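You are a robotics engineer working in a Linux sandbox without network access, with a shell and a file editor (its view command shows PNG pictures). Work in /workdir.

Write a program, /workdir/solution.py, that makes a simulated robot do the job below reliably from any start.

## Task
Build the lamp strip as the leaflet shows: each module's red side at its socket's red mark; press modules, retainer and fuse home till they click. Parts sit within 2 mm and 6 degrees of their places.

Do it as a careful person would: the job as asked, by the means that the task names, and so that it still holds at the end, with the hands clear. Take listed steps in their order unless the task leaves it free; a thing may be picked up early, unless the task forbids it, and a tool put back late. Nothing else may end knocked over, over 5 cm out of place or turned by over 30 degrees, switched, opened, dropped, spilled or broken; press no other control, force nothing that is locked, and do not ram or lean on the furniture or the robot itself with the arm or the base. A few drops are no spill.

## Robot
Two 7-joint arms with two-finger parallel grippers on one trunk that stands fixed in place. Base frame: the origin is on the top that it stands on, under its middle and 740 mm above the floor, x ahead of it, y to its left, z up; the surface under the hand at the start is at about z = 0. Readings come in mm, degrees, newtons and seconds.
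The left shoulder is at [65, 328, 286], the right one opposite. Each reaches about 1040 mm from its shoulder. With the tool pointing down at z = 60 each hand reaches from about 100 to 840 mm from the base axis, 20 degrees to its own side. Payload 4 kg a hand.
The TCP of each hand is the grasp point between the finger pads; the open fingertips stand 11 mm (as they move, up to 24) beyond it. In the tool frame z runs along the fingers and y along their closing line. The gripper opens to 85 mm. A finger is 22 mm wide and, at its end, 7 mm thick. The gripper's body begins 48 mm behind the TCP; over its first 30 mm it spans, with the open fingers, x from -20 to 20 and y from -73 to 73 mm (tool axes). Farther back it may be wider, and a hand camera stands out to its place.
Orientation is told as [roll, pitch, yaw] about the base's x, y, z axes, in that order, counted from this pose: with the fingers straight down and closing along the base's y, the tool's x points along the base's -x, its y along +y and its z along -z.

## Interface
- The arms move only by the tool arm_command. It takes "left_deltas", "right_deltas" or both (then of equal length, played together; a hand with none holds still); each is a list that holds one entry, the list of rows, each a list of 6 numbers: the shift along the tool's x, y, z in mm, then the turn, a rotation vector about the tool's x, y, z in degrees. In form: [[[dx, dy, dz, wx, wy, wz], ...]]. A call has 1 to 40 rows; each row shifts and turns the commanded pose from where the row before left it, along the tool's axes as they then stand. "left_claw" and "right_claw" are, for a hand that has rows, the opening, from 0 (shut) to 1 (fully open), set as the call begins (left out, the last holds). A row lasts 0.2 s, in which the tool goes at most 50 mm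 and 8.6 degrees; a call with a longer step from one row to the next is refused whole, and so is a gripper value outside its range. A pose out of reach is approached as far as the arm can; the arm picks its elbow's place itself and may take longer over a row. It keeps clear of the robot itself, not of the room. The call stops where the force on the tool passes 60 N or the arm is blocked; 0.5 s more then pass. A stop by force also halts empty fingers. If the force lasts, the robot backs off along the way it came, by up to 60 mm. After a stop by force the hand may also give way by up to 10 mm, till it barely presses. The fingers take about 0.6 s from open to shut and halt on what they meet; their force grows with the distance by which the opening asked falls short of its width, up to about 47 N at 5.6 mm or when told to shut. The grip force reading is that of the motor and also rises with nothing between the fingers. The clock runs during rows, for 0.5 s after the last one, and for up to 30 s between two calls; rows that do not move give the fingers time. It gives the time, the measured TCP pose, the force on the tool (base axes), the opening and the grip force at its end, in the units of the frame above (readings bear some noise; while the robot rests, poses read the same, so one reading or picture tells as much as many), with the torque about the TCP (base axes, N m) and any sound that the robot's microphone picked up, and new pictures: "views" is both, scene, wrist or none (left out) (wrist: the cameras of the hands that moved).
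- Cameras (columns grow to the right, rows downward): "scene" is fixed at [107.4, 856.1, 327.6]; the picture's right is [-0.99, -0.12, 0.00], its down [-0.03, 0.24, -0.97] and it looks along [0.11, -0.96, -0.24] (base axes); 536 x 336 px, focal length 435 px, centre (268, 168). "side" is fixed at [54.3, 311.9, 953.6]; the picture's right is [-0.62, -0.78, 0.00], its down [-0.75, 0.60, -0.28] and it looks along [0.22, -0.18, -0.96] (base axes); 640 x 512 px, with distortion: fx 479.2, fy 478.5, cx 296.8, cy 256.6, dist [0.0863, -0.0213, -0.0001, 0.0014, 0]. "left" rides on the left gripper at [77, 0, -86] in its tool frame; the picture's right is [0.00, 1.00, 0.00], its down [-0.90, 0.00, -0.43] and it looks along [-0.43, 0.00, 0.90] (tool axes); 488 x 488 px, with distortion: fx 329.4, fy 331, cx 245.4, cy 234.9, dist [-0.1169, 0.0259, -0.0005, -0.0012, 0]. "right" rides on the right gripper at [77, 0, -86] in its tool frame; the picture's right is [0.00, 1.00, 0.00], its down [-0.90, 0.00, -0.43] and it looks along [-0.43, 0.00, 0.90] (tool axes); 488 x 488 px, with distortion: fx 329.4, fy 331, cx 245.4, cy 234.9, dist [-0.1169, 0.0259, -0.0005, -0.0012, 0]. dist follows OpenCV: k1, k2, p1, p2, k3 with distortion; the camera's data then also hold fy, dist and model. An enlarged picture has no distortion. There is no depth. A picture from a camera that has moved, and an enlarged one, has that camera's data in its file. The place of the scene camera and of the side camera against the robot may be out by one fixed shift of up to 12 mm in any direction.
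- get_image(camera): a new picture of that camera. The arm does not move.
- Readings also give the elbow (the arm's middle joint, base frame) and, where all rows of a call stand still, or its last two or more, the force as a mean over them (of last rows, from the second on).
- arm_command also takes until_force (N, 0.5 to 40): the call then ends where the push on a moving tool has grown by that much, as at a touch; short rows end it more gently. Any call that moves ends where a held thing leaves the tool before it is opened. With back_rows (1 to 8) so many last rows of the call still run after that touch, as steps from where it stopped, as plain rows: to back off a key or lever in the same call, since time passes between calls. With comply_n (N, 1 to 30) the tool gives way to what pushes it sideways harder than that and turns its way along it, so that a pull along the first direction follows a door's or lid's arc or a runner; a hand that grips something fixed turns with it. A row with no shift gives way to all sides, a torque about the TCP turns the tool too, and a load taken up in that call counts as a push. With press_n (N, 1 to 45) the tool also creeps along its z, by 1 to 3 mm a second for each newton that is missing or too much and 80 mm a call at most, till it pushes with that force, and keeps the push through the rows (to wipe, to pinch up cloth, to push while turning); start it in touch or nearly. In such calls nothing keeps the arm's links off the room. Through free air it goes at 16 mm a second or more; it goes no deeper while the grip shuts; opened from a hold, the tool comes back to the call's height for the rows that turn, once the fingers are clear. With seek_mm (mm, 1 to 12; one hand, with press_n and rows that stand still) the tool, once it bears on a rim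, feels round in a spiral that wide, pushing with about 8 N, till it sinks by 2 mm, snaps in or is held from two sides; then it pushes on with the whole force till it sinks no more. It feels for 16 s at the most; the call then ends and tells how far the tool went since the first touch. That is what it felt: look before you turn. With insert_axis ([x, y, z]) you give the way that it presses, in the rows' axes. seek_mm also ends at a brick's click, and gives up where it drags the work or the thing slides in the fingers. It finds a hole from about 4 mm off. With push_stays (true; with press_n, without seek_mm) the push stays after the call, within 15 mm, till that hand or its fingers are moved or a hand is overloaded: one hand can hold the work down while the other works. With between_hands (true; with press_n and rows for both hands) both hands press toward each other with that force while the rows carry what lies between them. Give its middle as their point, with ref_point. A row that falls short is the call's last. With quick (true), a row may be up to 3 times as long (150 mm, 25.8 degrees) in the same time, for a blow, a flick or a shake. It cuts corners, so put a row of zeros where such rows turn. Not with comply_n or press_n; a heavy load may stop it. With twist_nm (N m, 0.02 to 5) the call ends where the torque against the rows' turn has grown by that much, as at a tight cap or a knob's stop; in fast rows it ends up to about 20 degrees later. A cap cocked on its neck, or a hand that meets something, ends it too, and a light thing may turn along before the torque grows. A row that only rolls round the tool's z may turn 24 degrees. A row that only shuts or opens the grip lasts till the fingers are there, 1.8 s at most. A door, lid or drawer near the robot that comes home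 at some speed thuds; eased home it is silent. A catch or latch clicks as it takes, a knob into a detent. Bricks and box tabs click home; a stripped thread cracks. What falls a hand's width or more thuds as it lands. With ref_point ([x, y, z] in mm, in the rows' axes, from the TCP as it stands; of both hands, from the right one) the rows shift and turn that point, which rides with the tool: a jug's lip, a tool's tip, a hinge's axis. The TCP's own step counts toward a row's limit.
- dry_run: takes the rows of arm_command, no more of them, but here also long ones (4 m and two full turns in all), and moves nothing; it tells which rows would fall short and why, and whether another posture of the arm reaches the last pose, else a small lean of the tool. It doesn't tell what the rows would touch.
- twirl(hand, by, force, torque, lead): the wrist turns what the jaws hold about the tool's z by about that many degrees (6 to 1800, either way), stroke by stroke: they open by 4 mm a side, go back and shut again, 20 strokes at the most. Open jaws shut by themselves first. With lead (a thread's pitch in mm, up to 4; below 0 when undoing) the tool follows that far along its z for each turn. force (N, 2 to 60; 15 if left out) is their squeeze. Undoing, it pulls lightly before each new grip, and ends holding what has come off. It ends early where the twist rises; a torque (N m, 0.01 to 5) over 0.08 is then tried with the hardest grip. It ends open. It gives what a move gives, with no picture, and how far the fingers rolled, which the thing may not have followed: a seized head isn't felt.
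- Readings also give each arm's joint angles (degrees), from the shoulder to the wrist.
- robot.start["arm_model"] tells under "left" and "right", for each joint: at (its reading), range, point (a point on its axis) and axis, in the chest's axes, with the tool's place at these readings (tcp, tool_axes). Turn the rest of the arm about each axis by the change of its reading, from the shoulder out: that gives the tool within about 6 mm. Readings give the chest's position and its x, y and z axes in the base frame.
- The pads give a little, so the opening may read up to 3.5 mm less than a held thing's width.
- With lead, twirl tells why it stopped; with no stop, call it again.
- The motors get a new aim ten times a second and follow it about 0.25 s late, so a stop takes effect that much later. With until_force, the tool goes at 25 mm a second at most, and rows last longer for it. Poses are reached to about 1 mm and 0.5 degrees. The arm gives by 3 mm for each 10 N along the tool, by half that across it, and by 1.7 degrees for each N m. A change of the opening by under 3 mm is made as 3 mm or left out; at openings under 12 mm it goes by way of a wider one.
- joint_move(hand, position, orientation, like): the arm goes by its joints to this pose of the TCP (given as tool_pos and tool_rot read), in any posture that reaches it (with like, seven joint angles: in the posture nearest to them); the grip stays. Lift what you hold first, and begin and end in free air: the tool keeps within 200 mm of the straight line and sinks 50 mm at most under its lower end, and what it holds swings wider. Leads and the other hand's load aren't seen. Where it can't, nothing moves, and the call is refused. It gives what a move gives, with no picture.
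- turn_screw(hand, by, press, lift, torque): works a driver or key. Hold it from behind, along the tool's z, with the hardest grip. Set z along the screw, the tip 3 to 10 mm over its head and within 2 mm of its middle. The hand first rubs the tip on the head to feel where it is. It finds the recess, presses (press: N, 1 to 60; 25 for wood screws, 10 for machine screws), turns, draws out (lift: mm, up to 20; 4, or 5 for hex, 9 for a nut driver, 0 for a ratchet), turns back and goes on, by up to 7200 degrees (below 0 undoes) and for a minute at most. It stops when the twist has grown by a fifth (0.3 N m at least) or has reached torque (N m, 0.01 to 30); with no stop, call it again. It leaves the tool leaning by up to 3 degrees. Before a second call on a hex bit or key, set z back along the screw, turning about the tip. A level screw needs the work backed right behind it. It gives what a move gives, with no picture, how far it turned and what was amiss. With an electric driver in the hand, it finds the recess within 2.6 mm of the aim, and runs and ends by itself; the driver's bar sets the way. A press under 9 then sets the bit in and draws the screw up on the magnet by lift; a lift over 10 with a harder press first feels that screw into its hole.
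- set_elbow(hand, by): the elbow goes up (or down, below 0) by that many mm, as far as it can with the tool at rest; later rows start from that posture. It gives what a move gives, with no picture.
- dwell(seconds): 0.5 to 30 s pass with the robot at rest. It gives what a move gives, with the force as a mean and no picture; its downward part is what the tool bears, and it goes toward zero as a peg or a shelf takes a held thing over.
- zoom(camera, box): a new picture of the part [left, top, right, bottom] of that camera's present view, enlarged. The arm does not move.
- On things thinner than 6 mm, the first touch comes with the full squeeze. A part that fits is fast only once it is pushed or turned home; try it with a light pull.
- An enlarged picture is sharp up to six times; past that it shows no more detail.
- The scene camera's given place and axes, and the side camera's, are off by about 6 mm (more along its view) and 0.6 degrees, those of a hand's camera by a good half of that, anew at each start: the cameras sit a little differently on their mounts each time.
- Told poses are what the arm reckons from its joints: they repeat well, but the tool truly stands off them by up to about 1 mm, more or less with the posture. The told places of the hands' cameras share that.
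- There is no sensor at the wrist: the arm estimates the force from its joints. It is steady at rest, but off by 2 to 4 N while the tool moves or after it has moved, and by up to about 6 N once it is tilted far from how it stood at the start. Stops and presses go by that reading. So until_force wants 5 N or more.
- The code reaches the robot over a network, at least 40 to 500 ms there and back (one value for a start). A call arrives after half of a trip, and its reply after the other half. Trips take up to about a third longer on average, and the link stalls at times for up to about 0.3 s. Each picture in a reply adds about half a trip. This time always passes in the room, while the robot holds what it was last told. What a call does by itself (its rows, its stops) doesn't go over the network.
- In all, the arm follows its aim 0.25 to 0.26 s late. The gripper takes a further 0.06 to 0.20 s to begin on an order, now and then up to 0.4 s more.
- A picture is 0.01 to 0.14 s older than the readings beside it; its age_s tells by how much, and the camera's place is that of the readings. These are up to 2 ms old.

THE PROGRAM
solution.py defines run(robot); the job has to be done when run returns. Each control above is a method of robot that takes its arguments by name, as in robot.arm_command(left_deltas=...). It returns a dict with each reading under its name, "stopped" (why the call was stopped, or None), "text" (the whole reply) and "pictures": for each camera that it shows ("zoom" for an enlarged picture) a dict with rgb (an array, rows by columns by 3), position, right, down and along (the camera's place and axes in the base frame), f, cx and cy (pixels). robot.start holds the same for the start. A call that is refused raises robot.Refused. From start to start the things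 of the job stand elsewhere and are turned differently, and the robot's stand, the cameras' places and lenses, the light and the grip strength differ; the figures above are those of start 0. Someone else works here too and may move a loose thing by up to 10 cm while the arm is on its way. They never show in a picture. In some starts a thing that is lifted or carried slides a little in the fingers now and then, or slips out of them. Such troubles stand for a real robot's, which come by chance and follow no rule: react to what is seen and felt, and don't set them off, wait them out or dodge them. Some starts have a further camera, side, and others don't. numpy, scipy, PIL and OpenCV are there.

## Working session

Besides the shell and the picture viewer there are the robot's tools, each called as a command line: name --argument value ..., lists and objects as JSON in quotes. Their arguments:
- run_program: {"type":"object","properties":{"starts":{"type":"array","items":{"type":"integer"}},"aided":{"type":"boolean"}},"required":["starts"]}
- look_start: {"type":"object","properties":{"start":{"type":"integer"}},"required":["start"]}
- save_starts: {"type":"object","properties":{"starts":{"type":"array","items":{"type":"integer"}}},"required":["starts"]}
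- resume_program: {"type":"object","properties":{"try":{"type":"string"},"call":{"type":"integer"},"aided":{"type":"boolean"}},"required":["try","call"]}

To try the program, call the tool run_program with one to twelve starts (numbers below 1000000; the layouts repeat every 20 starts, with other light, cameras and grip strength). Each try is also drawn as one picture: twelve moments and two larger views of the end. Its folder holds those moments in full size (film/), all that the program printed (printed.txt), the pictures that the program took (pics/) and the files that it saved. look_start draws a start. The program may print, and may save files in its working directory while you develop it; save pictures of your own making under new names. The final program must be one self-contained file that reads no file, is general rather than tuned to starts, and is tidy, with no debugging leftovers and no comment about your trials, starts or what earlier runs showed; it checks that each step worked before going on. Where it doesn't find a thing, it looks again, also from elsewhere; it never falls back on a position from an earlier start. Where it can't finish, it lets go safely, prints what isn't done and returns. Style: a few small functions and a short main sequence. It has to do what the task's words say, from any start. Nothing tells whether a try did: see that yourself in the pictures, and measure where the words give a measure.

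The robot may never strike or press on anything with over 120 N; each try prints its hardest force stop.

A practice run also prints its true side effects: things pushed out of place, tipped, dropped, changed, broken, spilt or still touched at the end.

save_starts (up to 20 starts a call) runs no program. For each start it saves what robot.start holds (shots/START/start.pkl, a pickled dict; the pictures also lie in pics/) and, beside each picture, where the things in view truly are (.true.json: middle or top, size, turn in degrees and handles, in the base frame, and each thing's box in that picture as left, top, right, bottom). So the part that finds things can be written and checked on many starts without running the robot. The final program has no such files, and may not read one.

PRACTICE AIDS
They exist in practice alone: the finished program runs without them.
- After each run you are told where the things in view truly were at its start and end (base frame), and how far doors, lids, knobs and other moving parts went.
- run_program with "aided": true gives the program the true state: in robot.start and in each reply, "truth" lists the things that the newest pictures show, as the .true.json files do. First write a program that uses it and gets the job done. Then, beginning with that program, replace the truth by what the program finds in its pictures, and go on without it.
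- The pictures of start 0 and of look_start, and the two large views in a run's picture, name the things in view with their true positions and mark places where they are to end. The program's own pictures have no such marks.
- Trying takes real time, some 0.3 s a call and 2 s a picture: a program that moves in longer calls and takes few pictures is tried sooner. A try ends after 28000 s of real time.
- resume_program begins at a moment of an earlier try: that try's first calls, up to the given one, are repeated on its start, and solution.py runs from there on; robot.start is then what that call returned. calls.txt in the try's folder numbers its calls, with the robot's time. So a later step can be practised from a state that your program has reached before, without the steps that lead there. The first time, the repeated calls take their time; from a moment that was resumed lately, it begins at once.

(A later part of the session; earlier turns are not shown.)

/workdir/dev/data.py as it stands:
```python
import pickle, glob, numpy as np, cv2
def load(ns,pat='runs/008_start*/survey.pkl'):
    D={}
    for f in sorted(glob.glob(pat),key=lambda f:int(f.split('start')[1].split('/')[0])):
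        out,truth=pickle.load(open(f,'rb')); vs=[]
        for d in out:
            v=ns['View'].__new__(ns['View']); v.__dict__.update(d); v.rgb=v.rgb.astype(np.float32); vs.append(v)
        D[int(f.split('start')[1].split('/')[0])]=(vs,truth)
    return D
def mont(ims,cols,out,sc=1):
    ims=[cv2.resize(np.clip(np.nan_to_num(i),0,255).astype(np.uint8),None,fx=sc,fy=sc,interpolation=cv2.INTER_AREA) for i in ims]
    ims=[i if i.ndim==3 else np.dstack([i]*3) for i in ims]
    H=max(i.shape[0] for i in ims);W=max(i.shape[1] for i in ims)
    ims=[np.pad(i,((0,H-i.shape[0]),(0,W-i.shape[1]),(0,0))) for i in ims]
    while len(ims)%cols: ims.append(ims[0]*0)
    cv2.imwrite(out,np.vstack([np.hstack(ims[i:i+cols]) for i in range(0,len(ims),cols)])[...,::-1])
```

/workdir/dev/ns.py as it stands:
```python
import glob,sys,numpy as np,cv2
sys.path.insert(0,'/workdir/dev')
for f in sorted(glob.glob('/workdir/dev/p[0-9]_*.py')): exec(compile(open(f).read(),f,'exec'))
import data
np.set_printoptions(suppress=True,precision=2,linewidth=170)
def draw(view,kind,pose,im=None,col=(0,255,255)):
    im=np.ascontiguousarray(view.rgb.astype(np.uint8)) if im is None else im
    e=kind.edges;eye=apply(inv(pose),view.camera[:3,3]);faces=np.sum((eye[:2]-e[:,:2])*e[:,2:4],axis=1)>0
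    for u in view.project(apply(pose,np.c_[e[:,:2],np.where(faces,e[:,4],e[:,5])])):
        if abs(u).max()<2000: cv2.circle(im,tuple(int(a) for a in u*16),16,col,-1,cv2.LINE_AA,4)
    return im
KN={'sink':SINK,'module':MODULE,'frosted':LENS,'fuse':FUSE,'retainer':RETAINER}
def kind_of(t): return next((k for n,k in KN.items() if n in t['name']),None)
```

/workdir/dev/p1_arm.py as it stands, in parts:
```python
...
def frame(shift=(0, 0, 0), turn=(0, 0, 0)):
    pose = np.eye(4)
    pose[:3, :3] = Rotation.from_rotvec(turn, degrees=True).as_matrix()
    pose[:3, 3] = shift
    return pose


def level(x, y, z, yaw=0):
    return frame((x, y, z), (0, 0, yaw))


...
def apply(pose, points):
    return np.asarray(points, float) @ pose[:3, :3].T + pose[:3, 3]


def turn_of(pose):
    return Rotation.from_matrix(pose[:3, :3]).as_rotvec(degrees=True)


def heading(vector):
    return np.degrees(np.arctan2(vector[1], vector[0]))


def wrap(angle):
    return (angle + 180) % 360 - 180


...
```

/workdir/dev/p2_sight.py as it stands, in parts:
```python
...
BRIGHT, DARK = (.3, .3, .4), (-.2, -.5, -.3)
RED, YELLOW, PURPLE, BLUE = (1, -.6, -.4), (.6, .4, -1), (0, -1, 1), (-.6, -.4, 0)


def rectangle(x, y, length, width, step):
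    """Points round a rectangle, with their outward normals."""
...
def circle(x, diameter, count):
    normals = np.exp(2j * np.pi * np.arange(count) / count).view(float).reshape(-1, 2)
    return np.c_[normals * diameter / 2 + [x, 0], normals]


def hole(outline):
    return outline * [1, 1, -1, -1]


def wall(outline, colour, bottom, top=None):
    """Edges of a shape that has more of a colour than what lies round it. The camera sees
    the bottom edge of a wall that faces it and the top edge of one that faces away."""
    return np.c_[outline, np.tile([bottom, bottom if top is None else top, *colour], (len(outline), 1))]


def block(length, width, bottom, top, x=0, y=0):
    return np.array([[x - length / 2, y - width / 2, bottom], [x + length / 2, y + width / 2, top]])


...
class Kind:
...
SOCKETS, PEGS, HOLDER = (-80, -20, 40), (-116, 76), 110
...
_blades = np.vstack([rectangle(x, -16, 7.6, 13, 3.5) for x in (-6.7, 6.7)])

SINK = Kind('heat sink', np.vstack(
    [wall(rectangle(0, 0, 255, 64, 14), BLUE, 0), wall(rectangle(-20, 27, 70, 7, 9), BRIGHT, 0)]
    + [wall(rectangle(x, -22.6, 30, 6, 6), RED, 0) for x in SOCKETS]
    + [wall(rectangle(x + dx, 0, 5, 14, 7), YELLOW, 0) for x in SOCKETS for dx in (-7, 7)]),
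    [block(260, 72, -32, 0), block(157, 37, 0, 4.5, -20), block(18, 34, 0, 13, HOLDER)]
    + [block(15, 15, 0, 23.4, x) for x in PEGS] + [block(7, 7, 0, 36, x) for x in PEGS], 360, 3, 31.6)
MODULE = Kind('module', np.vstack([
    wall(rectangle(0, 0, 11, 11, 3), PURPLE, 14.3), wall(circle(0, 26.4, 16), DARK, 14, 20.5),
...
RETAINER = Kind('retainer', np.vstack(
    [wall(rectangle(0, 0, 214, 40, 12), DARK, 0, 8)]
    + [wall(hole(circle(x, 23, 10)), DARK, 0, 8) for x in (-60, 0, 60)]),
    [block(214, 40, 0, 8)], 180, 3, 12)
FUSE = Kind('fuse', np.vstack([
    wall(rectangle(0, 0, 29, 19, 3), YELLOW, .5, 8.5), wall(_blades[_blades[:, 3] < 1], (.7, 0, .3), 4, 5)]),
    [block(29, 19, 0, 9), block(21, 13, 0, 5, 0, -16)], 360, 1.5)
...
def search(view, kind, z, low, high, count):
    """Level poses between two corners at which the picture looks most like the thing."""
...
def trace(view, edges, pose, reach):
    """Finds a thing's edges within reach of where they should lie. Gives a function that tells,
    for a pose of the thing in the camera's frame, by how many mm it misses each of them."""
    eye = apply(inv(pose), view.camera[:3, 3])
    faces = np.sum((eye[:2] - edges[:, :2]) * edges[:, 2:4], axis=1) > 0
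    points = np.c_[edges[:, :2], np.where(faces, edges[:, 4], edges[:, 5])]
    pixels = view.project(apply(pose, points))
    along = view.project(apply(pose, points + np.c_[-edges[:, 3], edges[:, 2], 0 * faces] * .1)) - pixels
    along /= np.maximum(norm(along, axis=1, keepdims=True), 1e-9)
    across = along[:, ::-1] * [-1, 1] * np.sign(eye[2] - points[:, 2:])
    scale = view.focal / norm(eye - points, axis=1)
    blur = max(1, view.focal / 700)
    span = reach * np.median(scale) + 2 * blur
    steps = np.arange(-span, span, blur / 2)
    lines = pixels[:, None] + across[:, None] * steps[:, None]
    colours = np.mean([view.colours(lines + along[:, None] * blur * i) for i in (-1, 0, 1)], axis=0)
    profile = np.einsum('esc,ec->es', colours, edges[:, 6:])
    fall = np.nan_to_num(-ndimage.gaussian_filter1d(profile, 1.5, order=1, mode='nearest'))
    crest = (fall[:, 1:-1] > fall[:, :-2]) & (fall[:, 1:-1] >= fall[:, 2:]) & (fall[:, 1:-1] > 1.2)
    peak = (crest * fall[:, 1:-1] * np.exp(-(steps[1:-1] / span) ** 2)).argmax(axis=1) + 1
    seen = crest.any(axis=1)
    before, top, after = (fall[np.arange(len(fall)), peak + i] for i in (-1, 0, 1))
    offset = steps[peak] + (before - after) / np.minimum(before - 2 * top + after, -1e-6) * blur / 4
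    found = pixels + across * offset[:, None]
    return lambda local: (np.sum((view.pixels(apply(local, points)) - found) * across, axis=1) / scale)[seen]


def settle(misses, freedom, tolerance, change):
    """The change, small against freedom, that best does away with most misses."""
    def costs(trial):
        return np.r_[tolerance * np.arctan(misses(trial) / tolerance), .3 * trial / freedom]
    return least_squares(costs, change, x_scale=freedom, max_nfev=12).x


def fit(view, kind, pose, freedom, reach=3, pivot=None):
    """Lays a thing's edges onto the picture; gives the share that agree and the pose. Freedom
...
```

View /tmp/a.png

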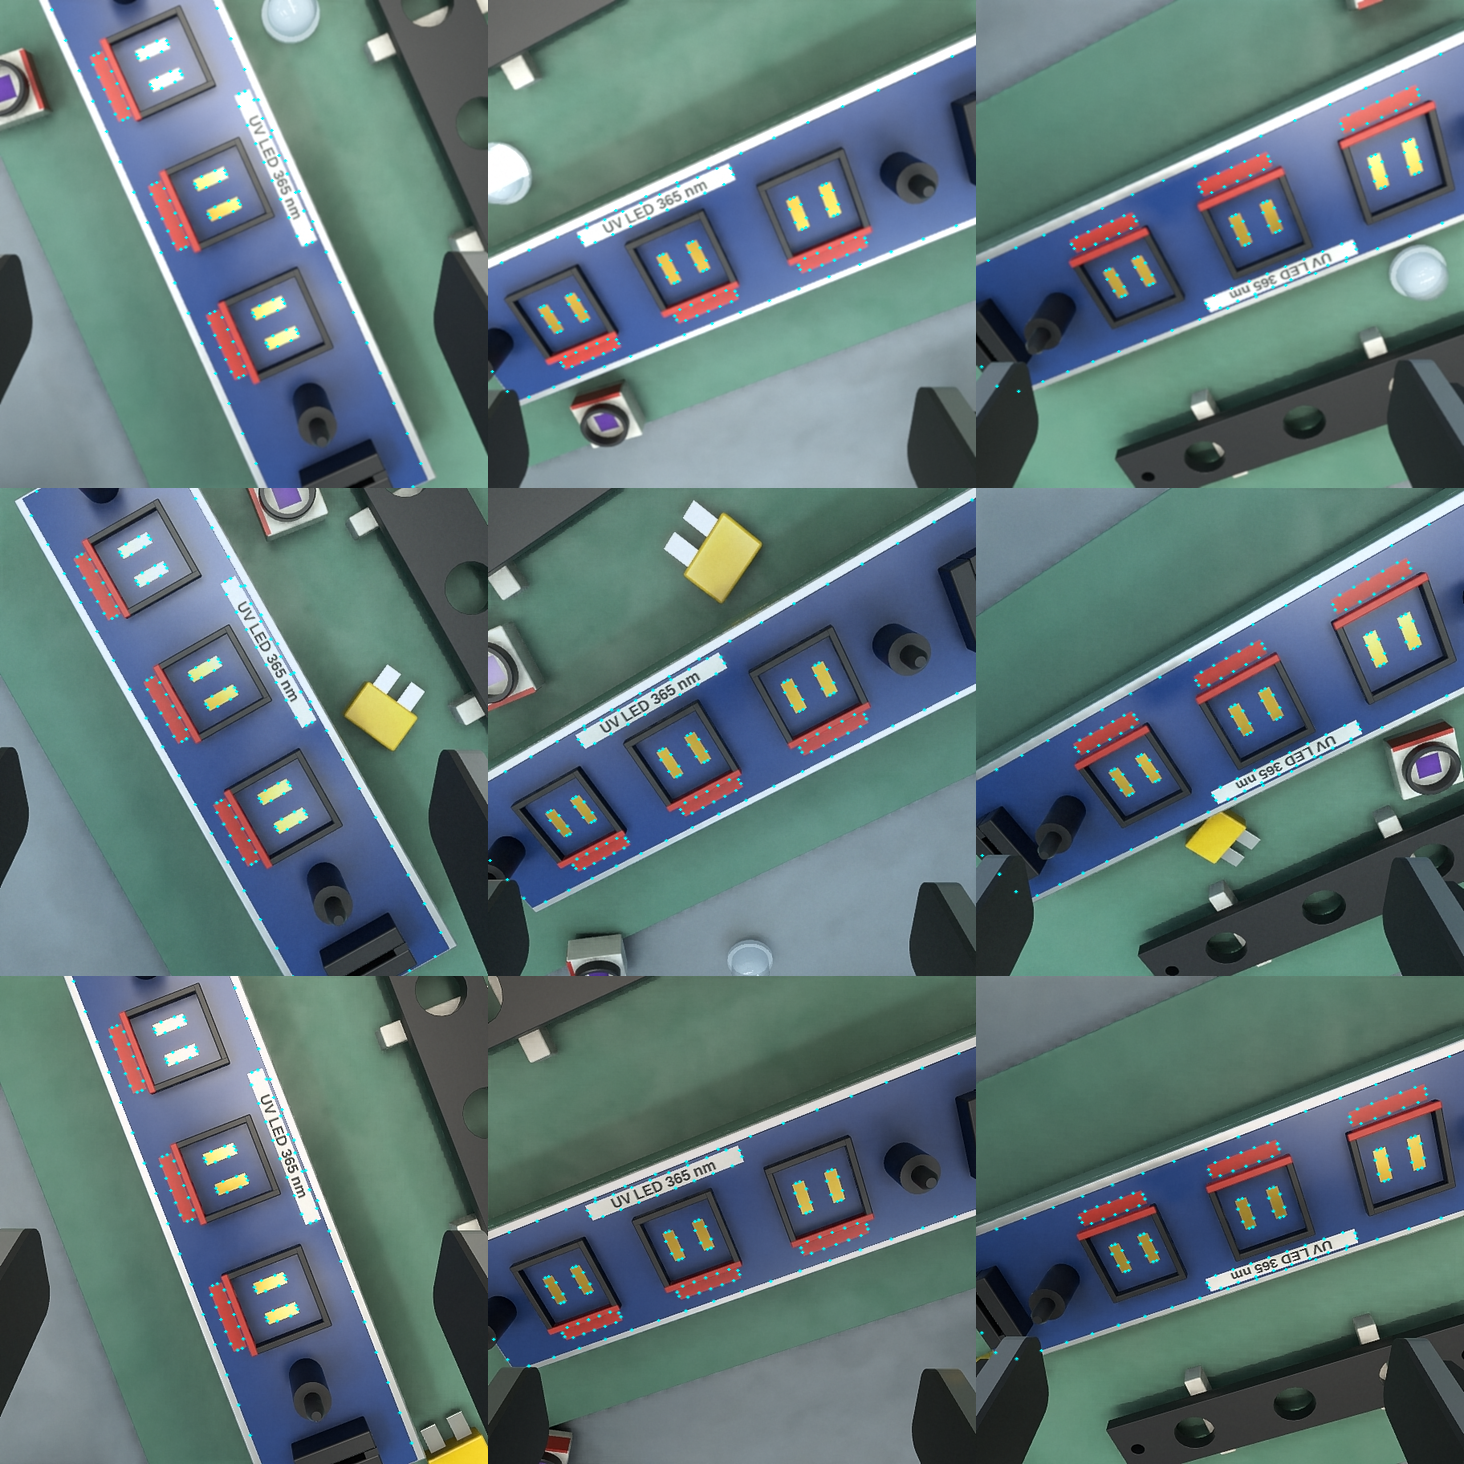

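```bash
cd /workdir && python3 - <<'E'
s=open('dev/p2_sight.py').read()
s=s.replace('''RED, YELLOW, PURPLE, BLUE = (1, -.6, -.4), (.6, .4, -1), (0, -1, 1), (-.6, -.4, 0)
''','''RED, YELLOW, PURPLE, BLUE, GOLD = (1, -.6, -.4), (.6, .4, -1), (0, -1, 1), (-.6, -.4, 0), (.6, .4, 0)
NOT_GREEN, NOT_BLUE = (1.3, -1.3, 0), (.3, 0, -1)
''')
a=s.index("SINK = Kind(");b=s.index("    [block(260")
s=s[:a]+'''SINK = Kind('heat sink', np.vstack(
    [wall(rectangle(0, 0, 255, 64, 14), BLUE, 0), wall(rectangle(-20, 27, 70, 7, 9), BRIGHT, 0),
     wall(rectangle(HOLDER, 0, 17.6, 34, 5), NOT_BLUE, 0, 13)]
    + [wall(without(rectangle(x, -22.6, 30, 6, 5), 0, 1), RED, 0) for x in SOCKETS]
    + [wall(rectangle(x, 0, 37, 37, 12), NOT_BLUE, 0, 4.5) for x in SOCKETS]
    + [wall(rectangle(x + dx, 0, 5, 14, 7), GOLD, 0) for x in SOCKETS for dx in (-7, 7)]),
'''+s[b:]
s=s.replace('''def wall(outline''','''def without(outline, *normal):
    return outline[outline[:, 2:] @ normal < .9]


def wall(outline''')
s=s.replace("wall(rectangle(0, 0, 214, 40, 12), DARK, 0, 8)","wall(rectangle(0, 0, 214, 40, 14), NOT_GREEN, 0, 8)").replace("wall(hole(circle(x, 23, 10)), DARK, 0, 8)","wall(hole(circle(x, 23, 10)), NOT_GREEN, 0, 8)")
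s=s.replace("wall(_blades[_blades[:, 3] < 1]","wall(without(_blades, 0, 1)")
s+='''

def fit_mount(views, poses):
    """How a camera truly sits on its hand, from views of the sink and its pose in each."""
    traces = [trace(view, SINK.edges, pose, .6) for view, pose in zip(views, poses)]
    sink = level(*poses[0][:3, 3], heading(poses[0][:3, 0]))

    def misses(change):
        mount, placed = frame(change[:3], change[3:6]), sink @ frame(change[6:9], change[9:])
        return np.concatenate([miss(inv(view.told @ mount) @ placed) for view, miss in zip(views, traces)])

    change = np.zeros(12)
    for tolerance in (20, 2, .3):
        change = settle(misses, np.array([10, 10, 10, 2, 2, 2, 20, 20, 20, .3, .3, 5]), tolerance, change)
    return frame(change[:3], change[3:6]), sink @ frame(change[6:9], change[9:]), np.median(abs(misses(change)))
'''
open('dev/p2_sight.py','w').write(s)
E
cat > /tmp/w.py <<'E'
exec(open('dev/ns.py').read())
import pickle
D=data.load(globals())
M={}
for s in D:
    vs,tr=D[s]
    t=[t for t in tr if 'sink' in t['name']][0]
    for side in('left','right'):
        V=[v for v in vs if v.tag=='calz' and v.hand==side];R=[]
        for v in V:
            c=search(v,SINK,37.6,np.array(t['centre'][:2])-100,np.array(t['centre'][:2])+100,2)
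            R.append(max((fit(v,SINK,p,(10,10,6,1,1,10),4) for p in c),key=lambda x:x[0]))
        m,S,e=fit_mount(V,[r[1] for r in R]);M[s,side]=m,S
        print(s,side.ljust(5),np.array([r[0] for r in R]),m[:3,3],turn_of(m),S[:3,3]-[*t['centre'][:2],0],turn_of(inv(level(0,0,0,t['yaw']))@S),round(e,3))
pickle.dump(M,open('/tmp/M.pkl','wb'))
E
python3 /tmp/w.py
```

```text
1 left  [0.65 0.83 0.79] [4.2  0.1  7.97] [-0.4   0.04  0.21] [-0.86 -0.33 38.29] [-0.16  0.16 -0.21] 0.162
1 right [0.85 0.81 0.77] [ 1.09 -1.4   4.27] [ 0.06 -0.24 -0.08] [-0.79  1.03 38.35] [0.01 0.05 0.18] 0.115
2 left  [0.83 0.86 0.84] [ 2.44  1.1  -3.25] [-0.53  0.17  0.32] [-0.38  0.95 39.04] [-0.12  0.01 -0.04] 0.102
2 right [0.83 0.75 0.74] [2.09 2.01 4.67] [0.1  0.2  0.28] [ 0.1   0.74 37.4 ] [-0.19 -0.11  0.09] 0.136
5 left  [0.8  0.88 0.86] [-1.55 -2.18 -1.27] [-0.22 -0.22 -0.64] [-0.67  0.07 38.15] [-0.03  0.16 -0.21] 0.115
5 right [0.87 0.84 0.78] [1.92 0.41 5.42] [-0.24 -0.16 -0.25] [-0.18 -0.09 36.78] [ 0.05  0.25 -0.26] 0.098
6 left  [0.79 0.87 0.8 ] [ 0.74  4.12 -1.24] [ 0.34  0.01 -0.32] [ 0.36 -1.43 38.86] [-0.01  0.01  0.38] 0.128
6 right [0.88 0.85 0.81] [2.71 0.4  4.38] [-0.05  0.1  -0.22] [-1.01 -0.67 37.48] [-0.01  0.01  0.12] 0.075
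8 left  [0.69 0.82 0.79] [1.01 2.24 1.58] [-0.06 -0.39  0.17] [-0.04  0.63 39.26] [-0.1   0.18 -0.17] 0.161
8 right [0.86 0.78 0.78] [3.71 2.96 5.33] [-0.23 -0.11  0.16] [-0.5   1.42 37.19] [-0.11  0.02 -0.28] 0.121
10 left  [0.82 0.88 0.85] [-0.05 -0.75 -2.45] [-0.2  -0.61  0.54] [ 0.19  0.58 38.55] [ 0.05  0.14 -0.62] 0.103
10 right [0.89 0.73 0.78] [ 0.47  3.15 -2.26] [-0.25  0.13  0.28] [ 1.54  0.41 37.31] [-0.1   0.08 -0.27] 0.142
12 left  [0.78 0.82 0.81] [ 0.56 -2.05  0.09] [0.04 0.06 0.44] [-1.15  0.28 38.46] [-0.24  0.09 -0.4 ] 0.138
12 right [0.86 0.84 0.81] [3.27 2.31 0.16] [-0.04  0.08  0.09] [-0.52  0.55 38.04] [-0.04  0.05 -0.1 ] 0.093
14 left  [0.83 0.89 0.85] [ 2.67  1.65 -4.07] [-0.12 -0.42  0.34] [ 0.53 -0.19 39.5 ] [-0.04  0.15 -0.31] 0.121
14 right [0.8  0.67 0.74] [ 2.2  -3.55  3.89] [-0.29 -0.39  0.17] [-0.12 -0.75 38.44] [-0.16  0.12 -0.35] 0.153
15 left  [0.76 0.87 0.81] [0.67 5.76 2.21] [-0.05 -0.34 -0.15] [-0.54  0.15 38.25] [-0.05  0.11 -0.21] 0.128
15 right [0.85 0.79 0.76] [ 0.46  1.05 -0.99] [ 0.11  0.07 -0.25] [-0.71 -0.16 37.81] [ 0.05 -0.07 -0.04] 0.077
17 left  [0.84 0.82 0.82] [ 0.79 -0.91  0.33] [ 0.02 -0.19  0.29] [ 0.89 -0.16 37.26] [ 0.12  0.06 -0.04] 0.109
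17 right [0.84 0.84 0.81] [ 1.37 -1.43 -2.33] [-0.09  0.37 -0.29] [-0.18 -1.33 36.37] [0.16 0.19 0.86] 0.119
18 left  [0.75 0.84 0.8 ] [-6.32  2.05 -3.86] [ 0.14  0.3  -0.49] [-0.84 -0.48 38.35] [ 0.01 -0.04  0.03] 0.142
18 right [0.82 0.82 0.79] [-1.49 -2.01 -1.63] [-0.04  0.04 -0.73] [-1.06  0.49 37.29] [ 0.04 -0.02  0.4 ] 0.129
19 left  [0.72 0.9  0.82] [  1.6   -2.95 -11.1 ] [-0.32 -0.77  0.47] [-0.2  -0.95 39.05] [-0.1   0.02 -0.82] 0.158
19 right [0.85 0.78 0.8 ] [-0.4   3.57  6.58] [ 0.22 -0.2  -0.26] [-1.18 -0.54 37.33] [-0.07  0.02  0.1 ] 0.078
```

```bash
cd /workdir && cat >> dev/ns.py <<'E'
import pickle,collections
def recal(D,M):
    for s in D:
        for v in D[s][0]: v.camera=v.told@M[s,v.hand][0]
def edge_stats(kind,items,reach=1):
    """mean miss (model outside of the real edge = positive) by group"""
    G=collections.defaultdict(list)
    for v,P in items:
        eye=apply(inv(P),v.camera[:3,3])
        groups=collections.defaultdict(list)
        for i,e in enumerate(kind.edges):
            n=tuple(e[2:4].round(1)) if abs(e[2:4]).max()==1 and (e[4],e[5]) not in((14,20.5),(5,8)) else ('o',np.sign(e[2:4]@(e[:2]-[60*round(e[0]/60),0])))
            groups[(tuple(e[4:].tolist()),tuple(map(str,n)),bool(e[4]!=e[5] and (eye[:2]-e[:2])@e[2:4]>0))].append(i)
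        for k,i in groups.items():
            m=trace(v,kind.edges[i],P,reach)(inv(v.camera)@P)
            G[k]+=list(m)+[np.nan]*(len(i)-len(m))
    for k in sorted(G):
        a=np.array(G[k]);b=a[np.isfinite(a)]
        if len(b): print(k[0],*k[1],'faces' if k[2] else '','n=%d seen %.2f med %.2f mad %.2f'%(len(a),len(b)/len(a),np.median(b),np.median(abs(b-np.median(b)))))
E
cat > /tmp/w.py <<'E'
exec(open('dev/ns.py').read())
D=data.load(globals());M=pickle.load(open('/tmp/M.pkl','rb'));recal(D,M)
edge_stats(SINK,[(v,fit(v,SINK,M[s,v.hand][1],(2,2,2,1,1,1),1)[1]) for s in D for v in D[s][0] if v.tag=='calz'])
E
python3 /tmp/w.py
```

```text
(0.0, 0.0, -0.6, -0.4, 0.0) -1.0 0.0  n=360 seen 0.30 med 0.06 mad 0.09
(0.0, 0.0, -0.6, -0.4, 0.0) 0.0 -1.0  n=1296 seen 0.89 med 0.12 mad 0.14
(0.0, 0.0, -0.6, -0.4, 0.0) 0.0 1.0  n=1296 seen 0.87 med -0.02 mad 0.11
(0.0, 0.0, -0.6, -0.4, 0.0) 1.0 0.0  n=360 seen 0.17 med -0.14 mad 0.65
(0.0, 0.0, 0.3, 0.3, 0.4) -1.0 0.0  n=144 seen 1.00 med -0.12 mad 0.06
(0.0, 0.0, 0.3, 0.3, 0.4) 0.0 -1.0  n=576 seen 1.00 med -0.08 mad 0.06
(0.0, 0.0, 0.3, 0.3, 0.4) 0.0 1.0  n=576 seen 1.00 med -0.11 mad 0.05
(0.0, 0.0, 0.3, 0.3, 0.4) 1.0 0.0  n=144 seen 1.00 med -0.10 mad 0.04
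(0.0, 0.0, 0.6, 0.4, 0.0) -1.0 0.0  n=864 seen 1.00 med -0.12 mad 0.04
(0.0, 0.0, 0.6, 0.4, 0.0) 0.0 -1.0  n=864 seen 1.00 med -0.12 mad 0.05
(0.0, 0.0, 0.6, 0.4, 0.0) 0.0 1.0  n=864 seen 1.00 med -0.11 mad 0.05
(0.0, 0.0, 0.6, 0.4, 0.0) 1.0 0.0  n=864 seen 1.00 med -0.10 mad 0.03
(0.0, 0.0, 1.0, -0.6, -0.4) -1.0 0.0  n=432 seen 1.00 med -0.07 mad 0.04
(0.0, 0.0, 1.0, -0.6, -0.4) 0.0 -1.0  n=1296 seen 1.00 med -0.02 mad 0.05
(0.0, 0.0, 1.0, -0.6, -0.4) 1.0 0.0  n=432 seen 1.00 med -0.08 mad 0.03
(0.0, 4.5, 0.3, 0.0, -1.0) -1.0 0.0  n=489 seen 0.98 med 0.16 mad 0.13
(0.0, 4.5, 0.3, 0.0, -1.0) -1.0 0.0 faces n=159 seen 1.00 med 0.11 mad 0.03
(0.0, 4.5, 0.3, 0.0, -1.0) 0.0 -1.0  n=423 seen 0.59 med -0.21 mad 0.22
(0.0, 4.5, 0.3, 0.0, -1.0) 0.0 -1.0 faces n=225 seen 1.00 med 0.34 mad 0.07
(0.0, 4.5, 0.3, 0.0, -1.0) 0.0 1.0  n=306 seen 1.00 med 0.06 mad 0.04
(0.0, 4.5, 0.3, 0.0, -1.0) 0.0 1.0 faces n=342 seen 1.00 med 0.18 mad 0.04
(0.0, 4.5, 0.3, 0.0, -1.0) 1.0 0.0  n=309 seen 1.00 med 0.08 mad 0.09
(0.0, 4.5, 0.3, 0.0, -1.0) 1.0 0.0 faces n=339 seen 1.00 med 0.15 mad 0.04
(0.0, 13.0, 0.3, 0.0, -1.0) -1.0 0.0 faces n=504 seen 0.93 med 0.01 mad 0.05
(0.0, 13.0, 0.3, 0.0, -1.0) 0.0 -1.0  n=188 seen 0.36 med 0.22 mad 0.08
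(0.0, 13.0, 0.3, 0.0, -1.0) 0.0 -1.0 faces n=100 seen 0.68 med 0.14 mad 0.08
(0.0, 13.0, 0.3, 0.0, -1.0) 0.0 1.0  n=136 seen 0.44 med 0.13 mad 0.14
(0.0, 13.0, 0.3, 0.0, -1.0) 0.0 1.0 faces n=152 seen 0.62 med 0.22 mad 0.11
(0.0, 13.0, 0.3, 0.0, -1.0) 1.0 0.0  n=504 seen 0.22 med 0.30 mad 0.21
```

```bash
cd /workdir && python3 - <<'E'
s=open('dev/p2_sight.py').read()
s=s.replace('''    profile = np.einsum('esc,ec->es', colours, edges[:, 6:])
''','''    light = colours ** 2 / (2 * np.nan_to_num(colours, nan=128).mean(axis=(1, 2), keepdims=True) + 1)
    profile = np.einsum('esc,ec->es', light, edges[:, 6:])
''')
s=s.replace("wall(rectangle(x, 0, 37, 37, 12), NOT_BLUE, 0, 4.5)","wall(without(rectangle(x, 0, 36.8, 36.8, 9), 0, -1), NOT_BLUE, 0, 4.5)")
open('dev/p2_sight.py','w').write(s)
E
cat > dev/t_cal.py <<'E'
exec(open('dev/ns.py').read())
D=data.load(globals());M=pickle.load(open('/tmp/M.pkl','rb'));recal(D,M)
E=[]
for s in D:
    vs,tr=D[s]
    for side in('left','right'):
        V=[v for v in vs if v.tag=='calz' and v.hand==side]
        R=[fit(v,SINK,M[s,side][1],(10,10,6,1,1,10),2) for v in V]
        m,S,e=fit_mount(V,[r[1] for r in R]);M[s,side]=m,S
        E.append([*m[:3,3],S[2,3],e,np.mean([r[0] for r in R])])
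E=np.array(E);print(E[::2].mean(0),E[::2].std(0),E[1::2].mean(0),E[1::2].std(0),E[:,4].mean())
pickle.dump(M,open('/tmp/M.pkl','wb'));recal(D,M)
edge_stats(SINK,[(v,fit(v,SINK,M[s,v.hand][1],(2,2,2,1,1,1),1)[1]) for s in D for v in D[s][0] if v.tag=='calz'])
E
python3 dev/t_cal.py
```

```text
[ 0.43  0.79 -1.18 38.51  0.07  0.87] [2.57 2.52 4.33 0.58 0.01 0.02] [ 1.52  0.73  2.27 37.46  0.06  0.85] [1.41 2.21 3.22 0.59 0.   0.02] 0.06523760682889536
(0.0, 0.0, -0.6, -0.4, 0.0) -1.0 0.0  n=360 seen 0.29 med -0.04 mad 0.05
(0.0, 0.0, -0.6, -0.4, 0.0) 0.0 -1.0  n=1296 seen 0.89 med 0.02 mad 0.07
(0.0, 0.0, -0.6, -0.4, 0.0) 0.0 1.0  n=1296 seen 0.87 med -0.05 mad 0.14
(0.0, 0.0, -0.6, -0.4, 0.0) 1.0 0.0  n=360 seen 0.17 med -0.31 mad 0.58
(0.0, 0.0, 0.3, 0.3, 0.4) -1.0 0.0  n=144 seen 1.00 med -0.06 mad 0.03
(0.0, 0.0, 0.3, 0.3, 0.4) 0.0 -1.0  n=576 seen 1.00 med -0.05 mad 0.04
(0.0, 0.0, 0.3, 0.3, 0.4) 0.0 1.0  n=576 seen 1.00 med -0.02 mad 0.04
(0.0, 0.0, 0.3, 0.3, 0.4) 1.0 0.0  n=144 seen 1.00 med -0.04 mad 0.03
(0.0, 0.0, 0.6, 0.4, 0.0) -1.0 0.0  n=864 seen 1.00 med -0.03 mad 0.03
(0.0, 0.0, 0.6, 0.4, 0.0) 0.0 -1.0  n=864 seen 1.00 med -0.08 mad 0.04
(0.0, 0.0, 0.6, 0.4, 0.0) 0.0 1.0  n=864 seen 1.00 med 0.02 mad 0.03
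(0.0, 0.0, 0.6, 0.4, 0.0) 1.0 0.0  n=864 seen 1.00 med -0.02 mad 0.02
(0.0, 0.0, 1.0, -0.6, -0.4) -1.0 0.0  n=432 seen 1.00 med 0.02 mad 0.03
(0.0, 0.0, 1.0, -0.6, -0.4) 0.0 -1.0  n=1296 seen 1.00 med 0.04 mad 0.04
(0.0, 0.0, 1.0, -0.6, -0.4) 1.0 0.0  n=432 seen 1.00 med 0.02 mad 0.03
(0.0, 4.5, 0.3, 0.0, -1.0) -1.0 0.0  n=652 seen 0.99 med -0.01 mad 0.09
(0.0, 4.5, 0.3, 0.0, -1.0) -1.0 0.0 faces n=212 seen 1.00 med -0.08 mad 0.03
(0.0, 4.5, 0.3, 0.0, -1.0) 0.0 1.0  n=408 seen 1.00 med -0.05 mad 0.04
(0.0, 4.5, 0.3, 0.0, -1.0) 0.0 1.0 faces n=456 seen 1.00 med 0.01 mad 0.03
(0.0, 4.5, 0.3, 0.0, -1.0) 1.0 0.0  n=408 seen 1.00 med -0.09 mad 0.06
(0.0, 4.5, 0.3, 0.0, -1.0) 1.0 0.0 faces n=456 seen 1.00 med -0.05 mad 0.03
(0.0, 13.0, 0.3, 0.0, -1.0) -1.0 0.0 faces n=504 seen 0.93 med -0.02 mad 0.04
(0.0, 13.0, 0.3, 0.0, -1.0) 0.0 -1.0  n=188 seen 0.37 med 0.12 mad 0.08
(0.0, 13.0, 0.3, 0.0, -1.0) 0.0 -1.0 faces n=100 seen 0.70 med 0.02 mad 0.05
(0.0, 13.0, 0.3, 0.0, -1.0) 0.0 1.0  n=132 seen 0.43 med 0.10 mad 0.15
(0.0, 13.0, 0.3, 0.0, -1.0) 0.0 1.0 faces n=156 seen 0.63 med 0.11 mad 0.05
(0.0, 13.0, 0.3, 0.0, -1.0) 1.0 0.0  n=504 seen 0.23 med 0.19 mad 0.08
```

```bash
cd /workdir && cat > dev/t_parts.py <<'E'
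exec(open('dev/ns.py').read())
D=data.load(globals());M=pickle.load(open('/tmp/M.pkl','rb'));recal(D,M)
R=collections.defaultdict(list);I=collections.defaultdict(list);ims=collections.defaultdict(list)
for s in D:
    vs,tr=D[s];ts=[t for t in tr if 'sink' in t['name']][0]
    for w,z in zip(vs,vs[1:]):
        if w.tag!='overw': continue
        t=w.thing;k=kind_of(t);c=np.array(t['centre'][:2],float)
        cand=search(w,k,6+k.base,c-110,c+110,5);sc=LAST
        fr=(10,10,5,8,8,10) if k is MODULE else (10,10,5,.3,.3,10)
        r=[fit(w,k,p,fr,4) for p in cand]
        good=[i for i,x in enumerate(r) if norm(x[1][:2,3]-c)<12]
        bad=[(round(x[0],2),round(sc[i],2)) for i,x in enumerate(r) if not any(kind_of(u) is k and norm(x[1][:2,3]-u['centre'][:2])<12 for u in tr)]
        if not good: print('MISS',s,t);continue
        sh,P=fit(z,k,r[good[0]][1],fr,2)
        off=M[s,w.hand][1][:3,3]-[*ts['centre'][:2],37.6]
        cen=apply(P,[0,-6.5,4.5] if k is FUSE else [0,0,10])
        d=[*(cen[:2]-c-off[:2]),P[2,3]-off[2]-t['foot_top_z'][0],wrap(heading(P[:3,0])-t['yaw']),np.degrees(np.arccos(P[2,2]))]
        R[k.name].append([s,sc[good[0]],r[good[0]][0],sh,*max(bad),*d,t['tilt']]);I[k].append((z,P));ims[k.name].append(draw(z,k,P))
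for k,v in R.items(): 
    v=np.array(v);print(k,'start score share sharez badshare badscore dx dy dz dyaw tilt truetilt');
    print('min',v.min(0),'\nmed',np.median(v,0),'\nmax',v.max(0))
    if k=='module': print(v[v[:,-1]>0])
for k in I: print(k.name);edge_stats(k,I[k])
pickle.dump(ims,open('/tmp/ims.pkl','wb'))
E
python3 dev/t_parts.py
```

```text
MISS 2 {'name': 'yellow blade fuse', 'centre': [399.0, -100.0, 11.0], 'size': [9.0, 29.0, 32.0], 'yaw': -86.0, 'tilt': 90, 'foot_top_z': [6.0, 15.0]}
MISS 6 {'name': 'yellow blade fuse', 'centre': [364.0, 65.0, 11.0], 'size': [9.0, 29.0, 32.0], 'yaw': 27.0, 'tilt': 90, 'foot_top_z': [6.0, 15.0]}
MISS 10 {'name': 'yellow blade fuse', 'centre': [469.0, 23.0, 11.0], 'size': [9.0, 29.0, 32.0], 'yaw': 34.0, 'tilt': 90, 'foot_top_z': [6.0, 15.0]}
MISS 17 {'name': 'yellow blade fuse', 'centre': [441.0, -163.0, 11.0], 'size': [9.0, 29.0, 32.0], 'yaw': -87.0, 'tilt': 90, 'foot_top_z': [6.0, 15.0]}
MISS 18 {'name': 'yellow blade fuse', 'centre': [258.0, -197.0, 11.0], 'size': [9.0, 29.0, 32.0], 'yaw': -15.0, 'tilt': 90, 'foot_top_z': [6.0, 15.0]}
module start score share sharez badshare badscore dx dy dz dyaw tilt truetilt
min [  1.     0.47   0.45   0.61   0.15   0.15  -3.8   -4.27 -11.35 -90.63   0.89   0.  ] 
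med [10.    0.66  0.67  0.73  0.26  0.23 -1.43 -0.85 -6.53 -0.18  2.2   0.  ] 
max [ 19.     0.75   0.82   0.82   0.39   0.36   2.19   4.43   0.96 179.96  17.58  18.  ]
[[ 5.    0.56  0.82  0.7   0.21  0.19 -1.41 -4.27 -7.18 -0.32 10.45 15.  ]
 [ 6.    0.57  0.45  0.73  0.39  0.36 -1.29 -2.66 -1.08 -2.35 17.58 18.  ]
 [ 8.    0.47  0.62  0.7   0.32  0.23 -2.84 -0.3  -4.04 -2.95 15.26 16.  ]]
retainer start score share sharez badshare badscore dx dy dz dyaw tilt truetilt
min [   1.      0.55    0.52    0.39    0.3     0.28   -0.45   -0.36   -0.82 -179.88    0.05    0.  ] 
med [ 11.     0.57   0.54   0.52   0.39   0.39  -0.02  -0.09  -0.52 179.47   0.16   0.  ] 
max [ 19.     0.62   0.77   0.65   0.53   0.44   0.35   0.4   -0.1  179.87   0.27   0.  ]
fuse start score share sharez badshare badscore dx dy dz dyaw tilt truetilt
min [  1.     0.91   0.5    0.5    0.21   0.29  -6.32  -2.75 -16.26  76.     0.03  90.  ] 
med [12.    0.92  0.58  0.63  0.31  0.4   0.49  1.03 -2.31 87.34  0.05 90.  ] 
max [19.    0.93  0.73  0.75  0.46  0.46  2.32  3.36  5.23 89.7   0.12 90.  ]
lens start score share sharez badshare badscore dx dy dz dyaw tilt truetilt
min [   1.      0.75    0.64    0.69    0.14    0.25   -2.41   -2.18   -4.28 -178.24    0.01    0.  ] 
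med [ 10.     0.88   0.86   0.83   0.28   0.42  -0.85  -0.95  -2.69 -29.88   0.07   0.  ] 
max [ 19.     0.93   0.97   0.97   0.47   0.75   1.08   2.48   2.22 175.99   0.13   0.  ]
module
(7.0, 14.0, 1.0, -0.6, -0.4) 0.0 -1.0  n=144 seen 0.99 med -0.02 mad 0.03
(7.0, 14.0, 1.0, -0.6, -0.4) 0.0 -1.0 faces n=112 seen 0.96 med 0.05 mad 0.06
(13.8, 13.8, 0.3, 0.3, 0.4) -1.0 0.0  n=96 seen 1.00 med -0.34 mad 0.25
(13.8, 13.8, 0.3, 0.3, 0.4) 0.0 1.0  n=128 seen 0.99 med -0.11 mad 0.13
(13.8, 13.8, 0.3, 0.3, 0.4) 1.0 0.0  n=96 seen 1.00 med -0.21 mad 0.27
(14.0, 14.0, 1.0, -0.6, -0.4) 0.0 1.0  n=128 seen 0.71 med 0.11 mad 0.05
(14.0, 20.5, -0.2, -0.5, -0.3) o -1.0  n=175 seen 1.00 med -0.09 mad 0.08
(14.0, 20.5, -0.2, -0.5, -0.3) o -1.0 faces n=209 seen 1.00 med -0.09 mad 0.15
(14.0, 20.5, -0.2, -0.5, -0.3) o 1.0  n=284 seen 1.00 med 0.11 mad 0.12
(14.0, 20.5, -0.2, -0.5, -0.3) o 1.0 faces n=228 seen 1.00 med 0.19 mad 0.17
(14.3, 14.3, 0.0, -1.0, 1.0) -1.0 0.0  n=128 seen 1.00 med -0.13 mad 0.10
(14.3, 14.3, 0.0, -1.0, 1.0) 0.0 -1.0  n=128 seen 1.00 med -0.11 mad 0.13
(14.3, 14.3, 0.0, -1.0, 1.0) 0.0 1.0  n=128 seen 1.00 med -0.01 mad 0.05
(14.3, 14.3, 0.0, -1.0, 1.0) 1.0 0.0  n=128 seen 1.00 med -0.08 mad 0.06
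retainer
(0.0, 8.0, 1.3, -1.3, 0.0) -1.0 -0.0  n=20 seen 0.40 med 0.45 mad 0.35
(0.0, 8.0, 1.3, -1.3, 0.0) -1.0 -0.0 faces n=16 seen 0.25 med 1.43 mad 0.22
(0.0, 8.0, 1.3, -1.3, 0.0) -1.0 0.0  n=36 seen 1.00 med 0.03 mad 0.03
(0.0, 8.0, 1.3, -1.3, 0.0) 0.0 -1.0  n=45 seen 0.89 med 0.00 mad 0.04
(0.0, 8.0, 1.3, -1.3, 0.0) 0.0 -1.0 faces n=135 seen 0.69 med 0.10 mad 0.94
(0.0, 8.0, 1.3, -1.3, 0.0) 0.0 1.0  n=165 seen 0.97 med 0.02 mad 0.05
(0.0, 8.0, 1.3, -1.3, 0.0) 0.0 1.0 faces n=15 seen 0.93 med -0.03 mad 0.07
(0.0, 8.0, 1.3, -1.3, 0.0) 1.0 -0.0  n=11 seen 0.27 med -0.02 mad 0.03
(0.0, 8.0, 1.3, -1.3, 0.0) 1.0 -0.0 faces n=25 seen 0.28 med 0.13 mad 0.14
(0.0, 8.0, 1.3, -1.3, 0.0) 1.0 0.0  n=36 seen 1.00 med 0.01 mad 0.03
(0.0, 8.0, 1.3, -1.3, 0.0) o -1.0  n=128 seen 0.55 med 0.37 mad 0.28
(0.0, 8.0, 1.3, -1.3, 0.0) o -1.0 faces n=160 seen 0.71 med 0.26 mad 0.08
fuse
(0.5, 8.5, 0.6, 0.4, -1.0) -1.0 0.0  n=30 seen 1.00 med 0.03 mad 0.02
(0.5, 8.5, 0.6, 0.4, -1.0) -1.0 0.0 faces n=12 seen 1.00 med 0.75 mad 0.45
(0.5, 8.5, 0.6, 0.4, -1.0) 0.0 -1.0  n=50 seen 1.00 med -0.04 mad 0.05
(0.5, 8.5, 0.6, 0.4, -1.0) 0.0 -1.0 faces n=20 seen 1.00 med 0.27 mad 0.69
(0.5, 8.5, 0.6, 0.4, -1.0) 0.0 1.0  n=30 seen 1.00 med -0.01 mad 0.03
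(0.5, 8.5, 0.6, 0.4, -1.0) 0.0 1.0 faces n=40 seen 1.00 med 0.72 mad 0.65
(0.5, 8.5, 0.6, 0.4, -1.0) 1.0 0.0  n=24 seen 1.00 med 0.10 mad 0.04
(0.5, 8.5, 0.6, 0.4, -1.0) 1.0 0.0 faces n=18 seen 1.00 med -0.00 mad 0.09
(4.0, 5.0, 0.7, 0.0, 0.3) -1.0 0.0  n=32 seen 1.00 med -0.34 mad 0.29
(4.0, 5.0, 0.7, 0.0, 0.3) -1.0 0.0 faces n=24 seen 1.00 med 0.06 mad 0.10
(4.0, 5.0, 0.7, 0.0, 0.3) 0.0 -1.0  n=20 seen 1.00 med 0.71 mad 0.31
(4.0, 5.0, 0.7, 0.0, 0.3) 0.0 -1.0 faces n=8 seen 1.00 med -0.52 mad 0.54
(4.0, 5.0, 0.7, 0.0, 0.3) 1.0 0.0  n=28 seen 1.00 med 0.06 mad 0.22
(4.0, 5.0, 0.7, 0.0, 0.3) 1.0 0.0 faces n=28 seen 0.86 med -0.06 mad 0.37
lens
(5.0, 8.0, 0.3, 0.3, 0.4) o 1.0  n=660 seen 1.00 med 0.02 mad 0.14
(5.0, 8.0, 0.3, 0.3, 0.4) o 1.0 faces n=528 seen 1.00 med 0.02 mad 0.16
```

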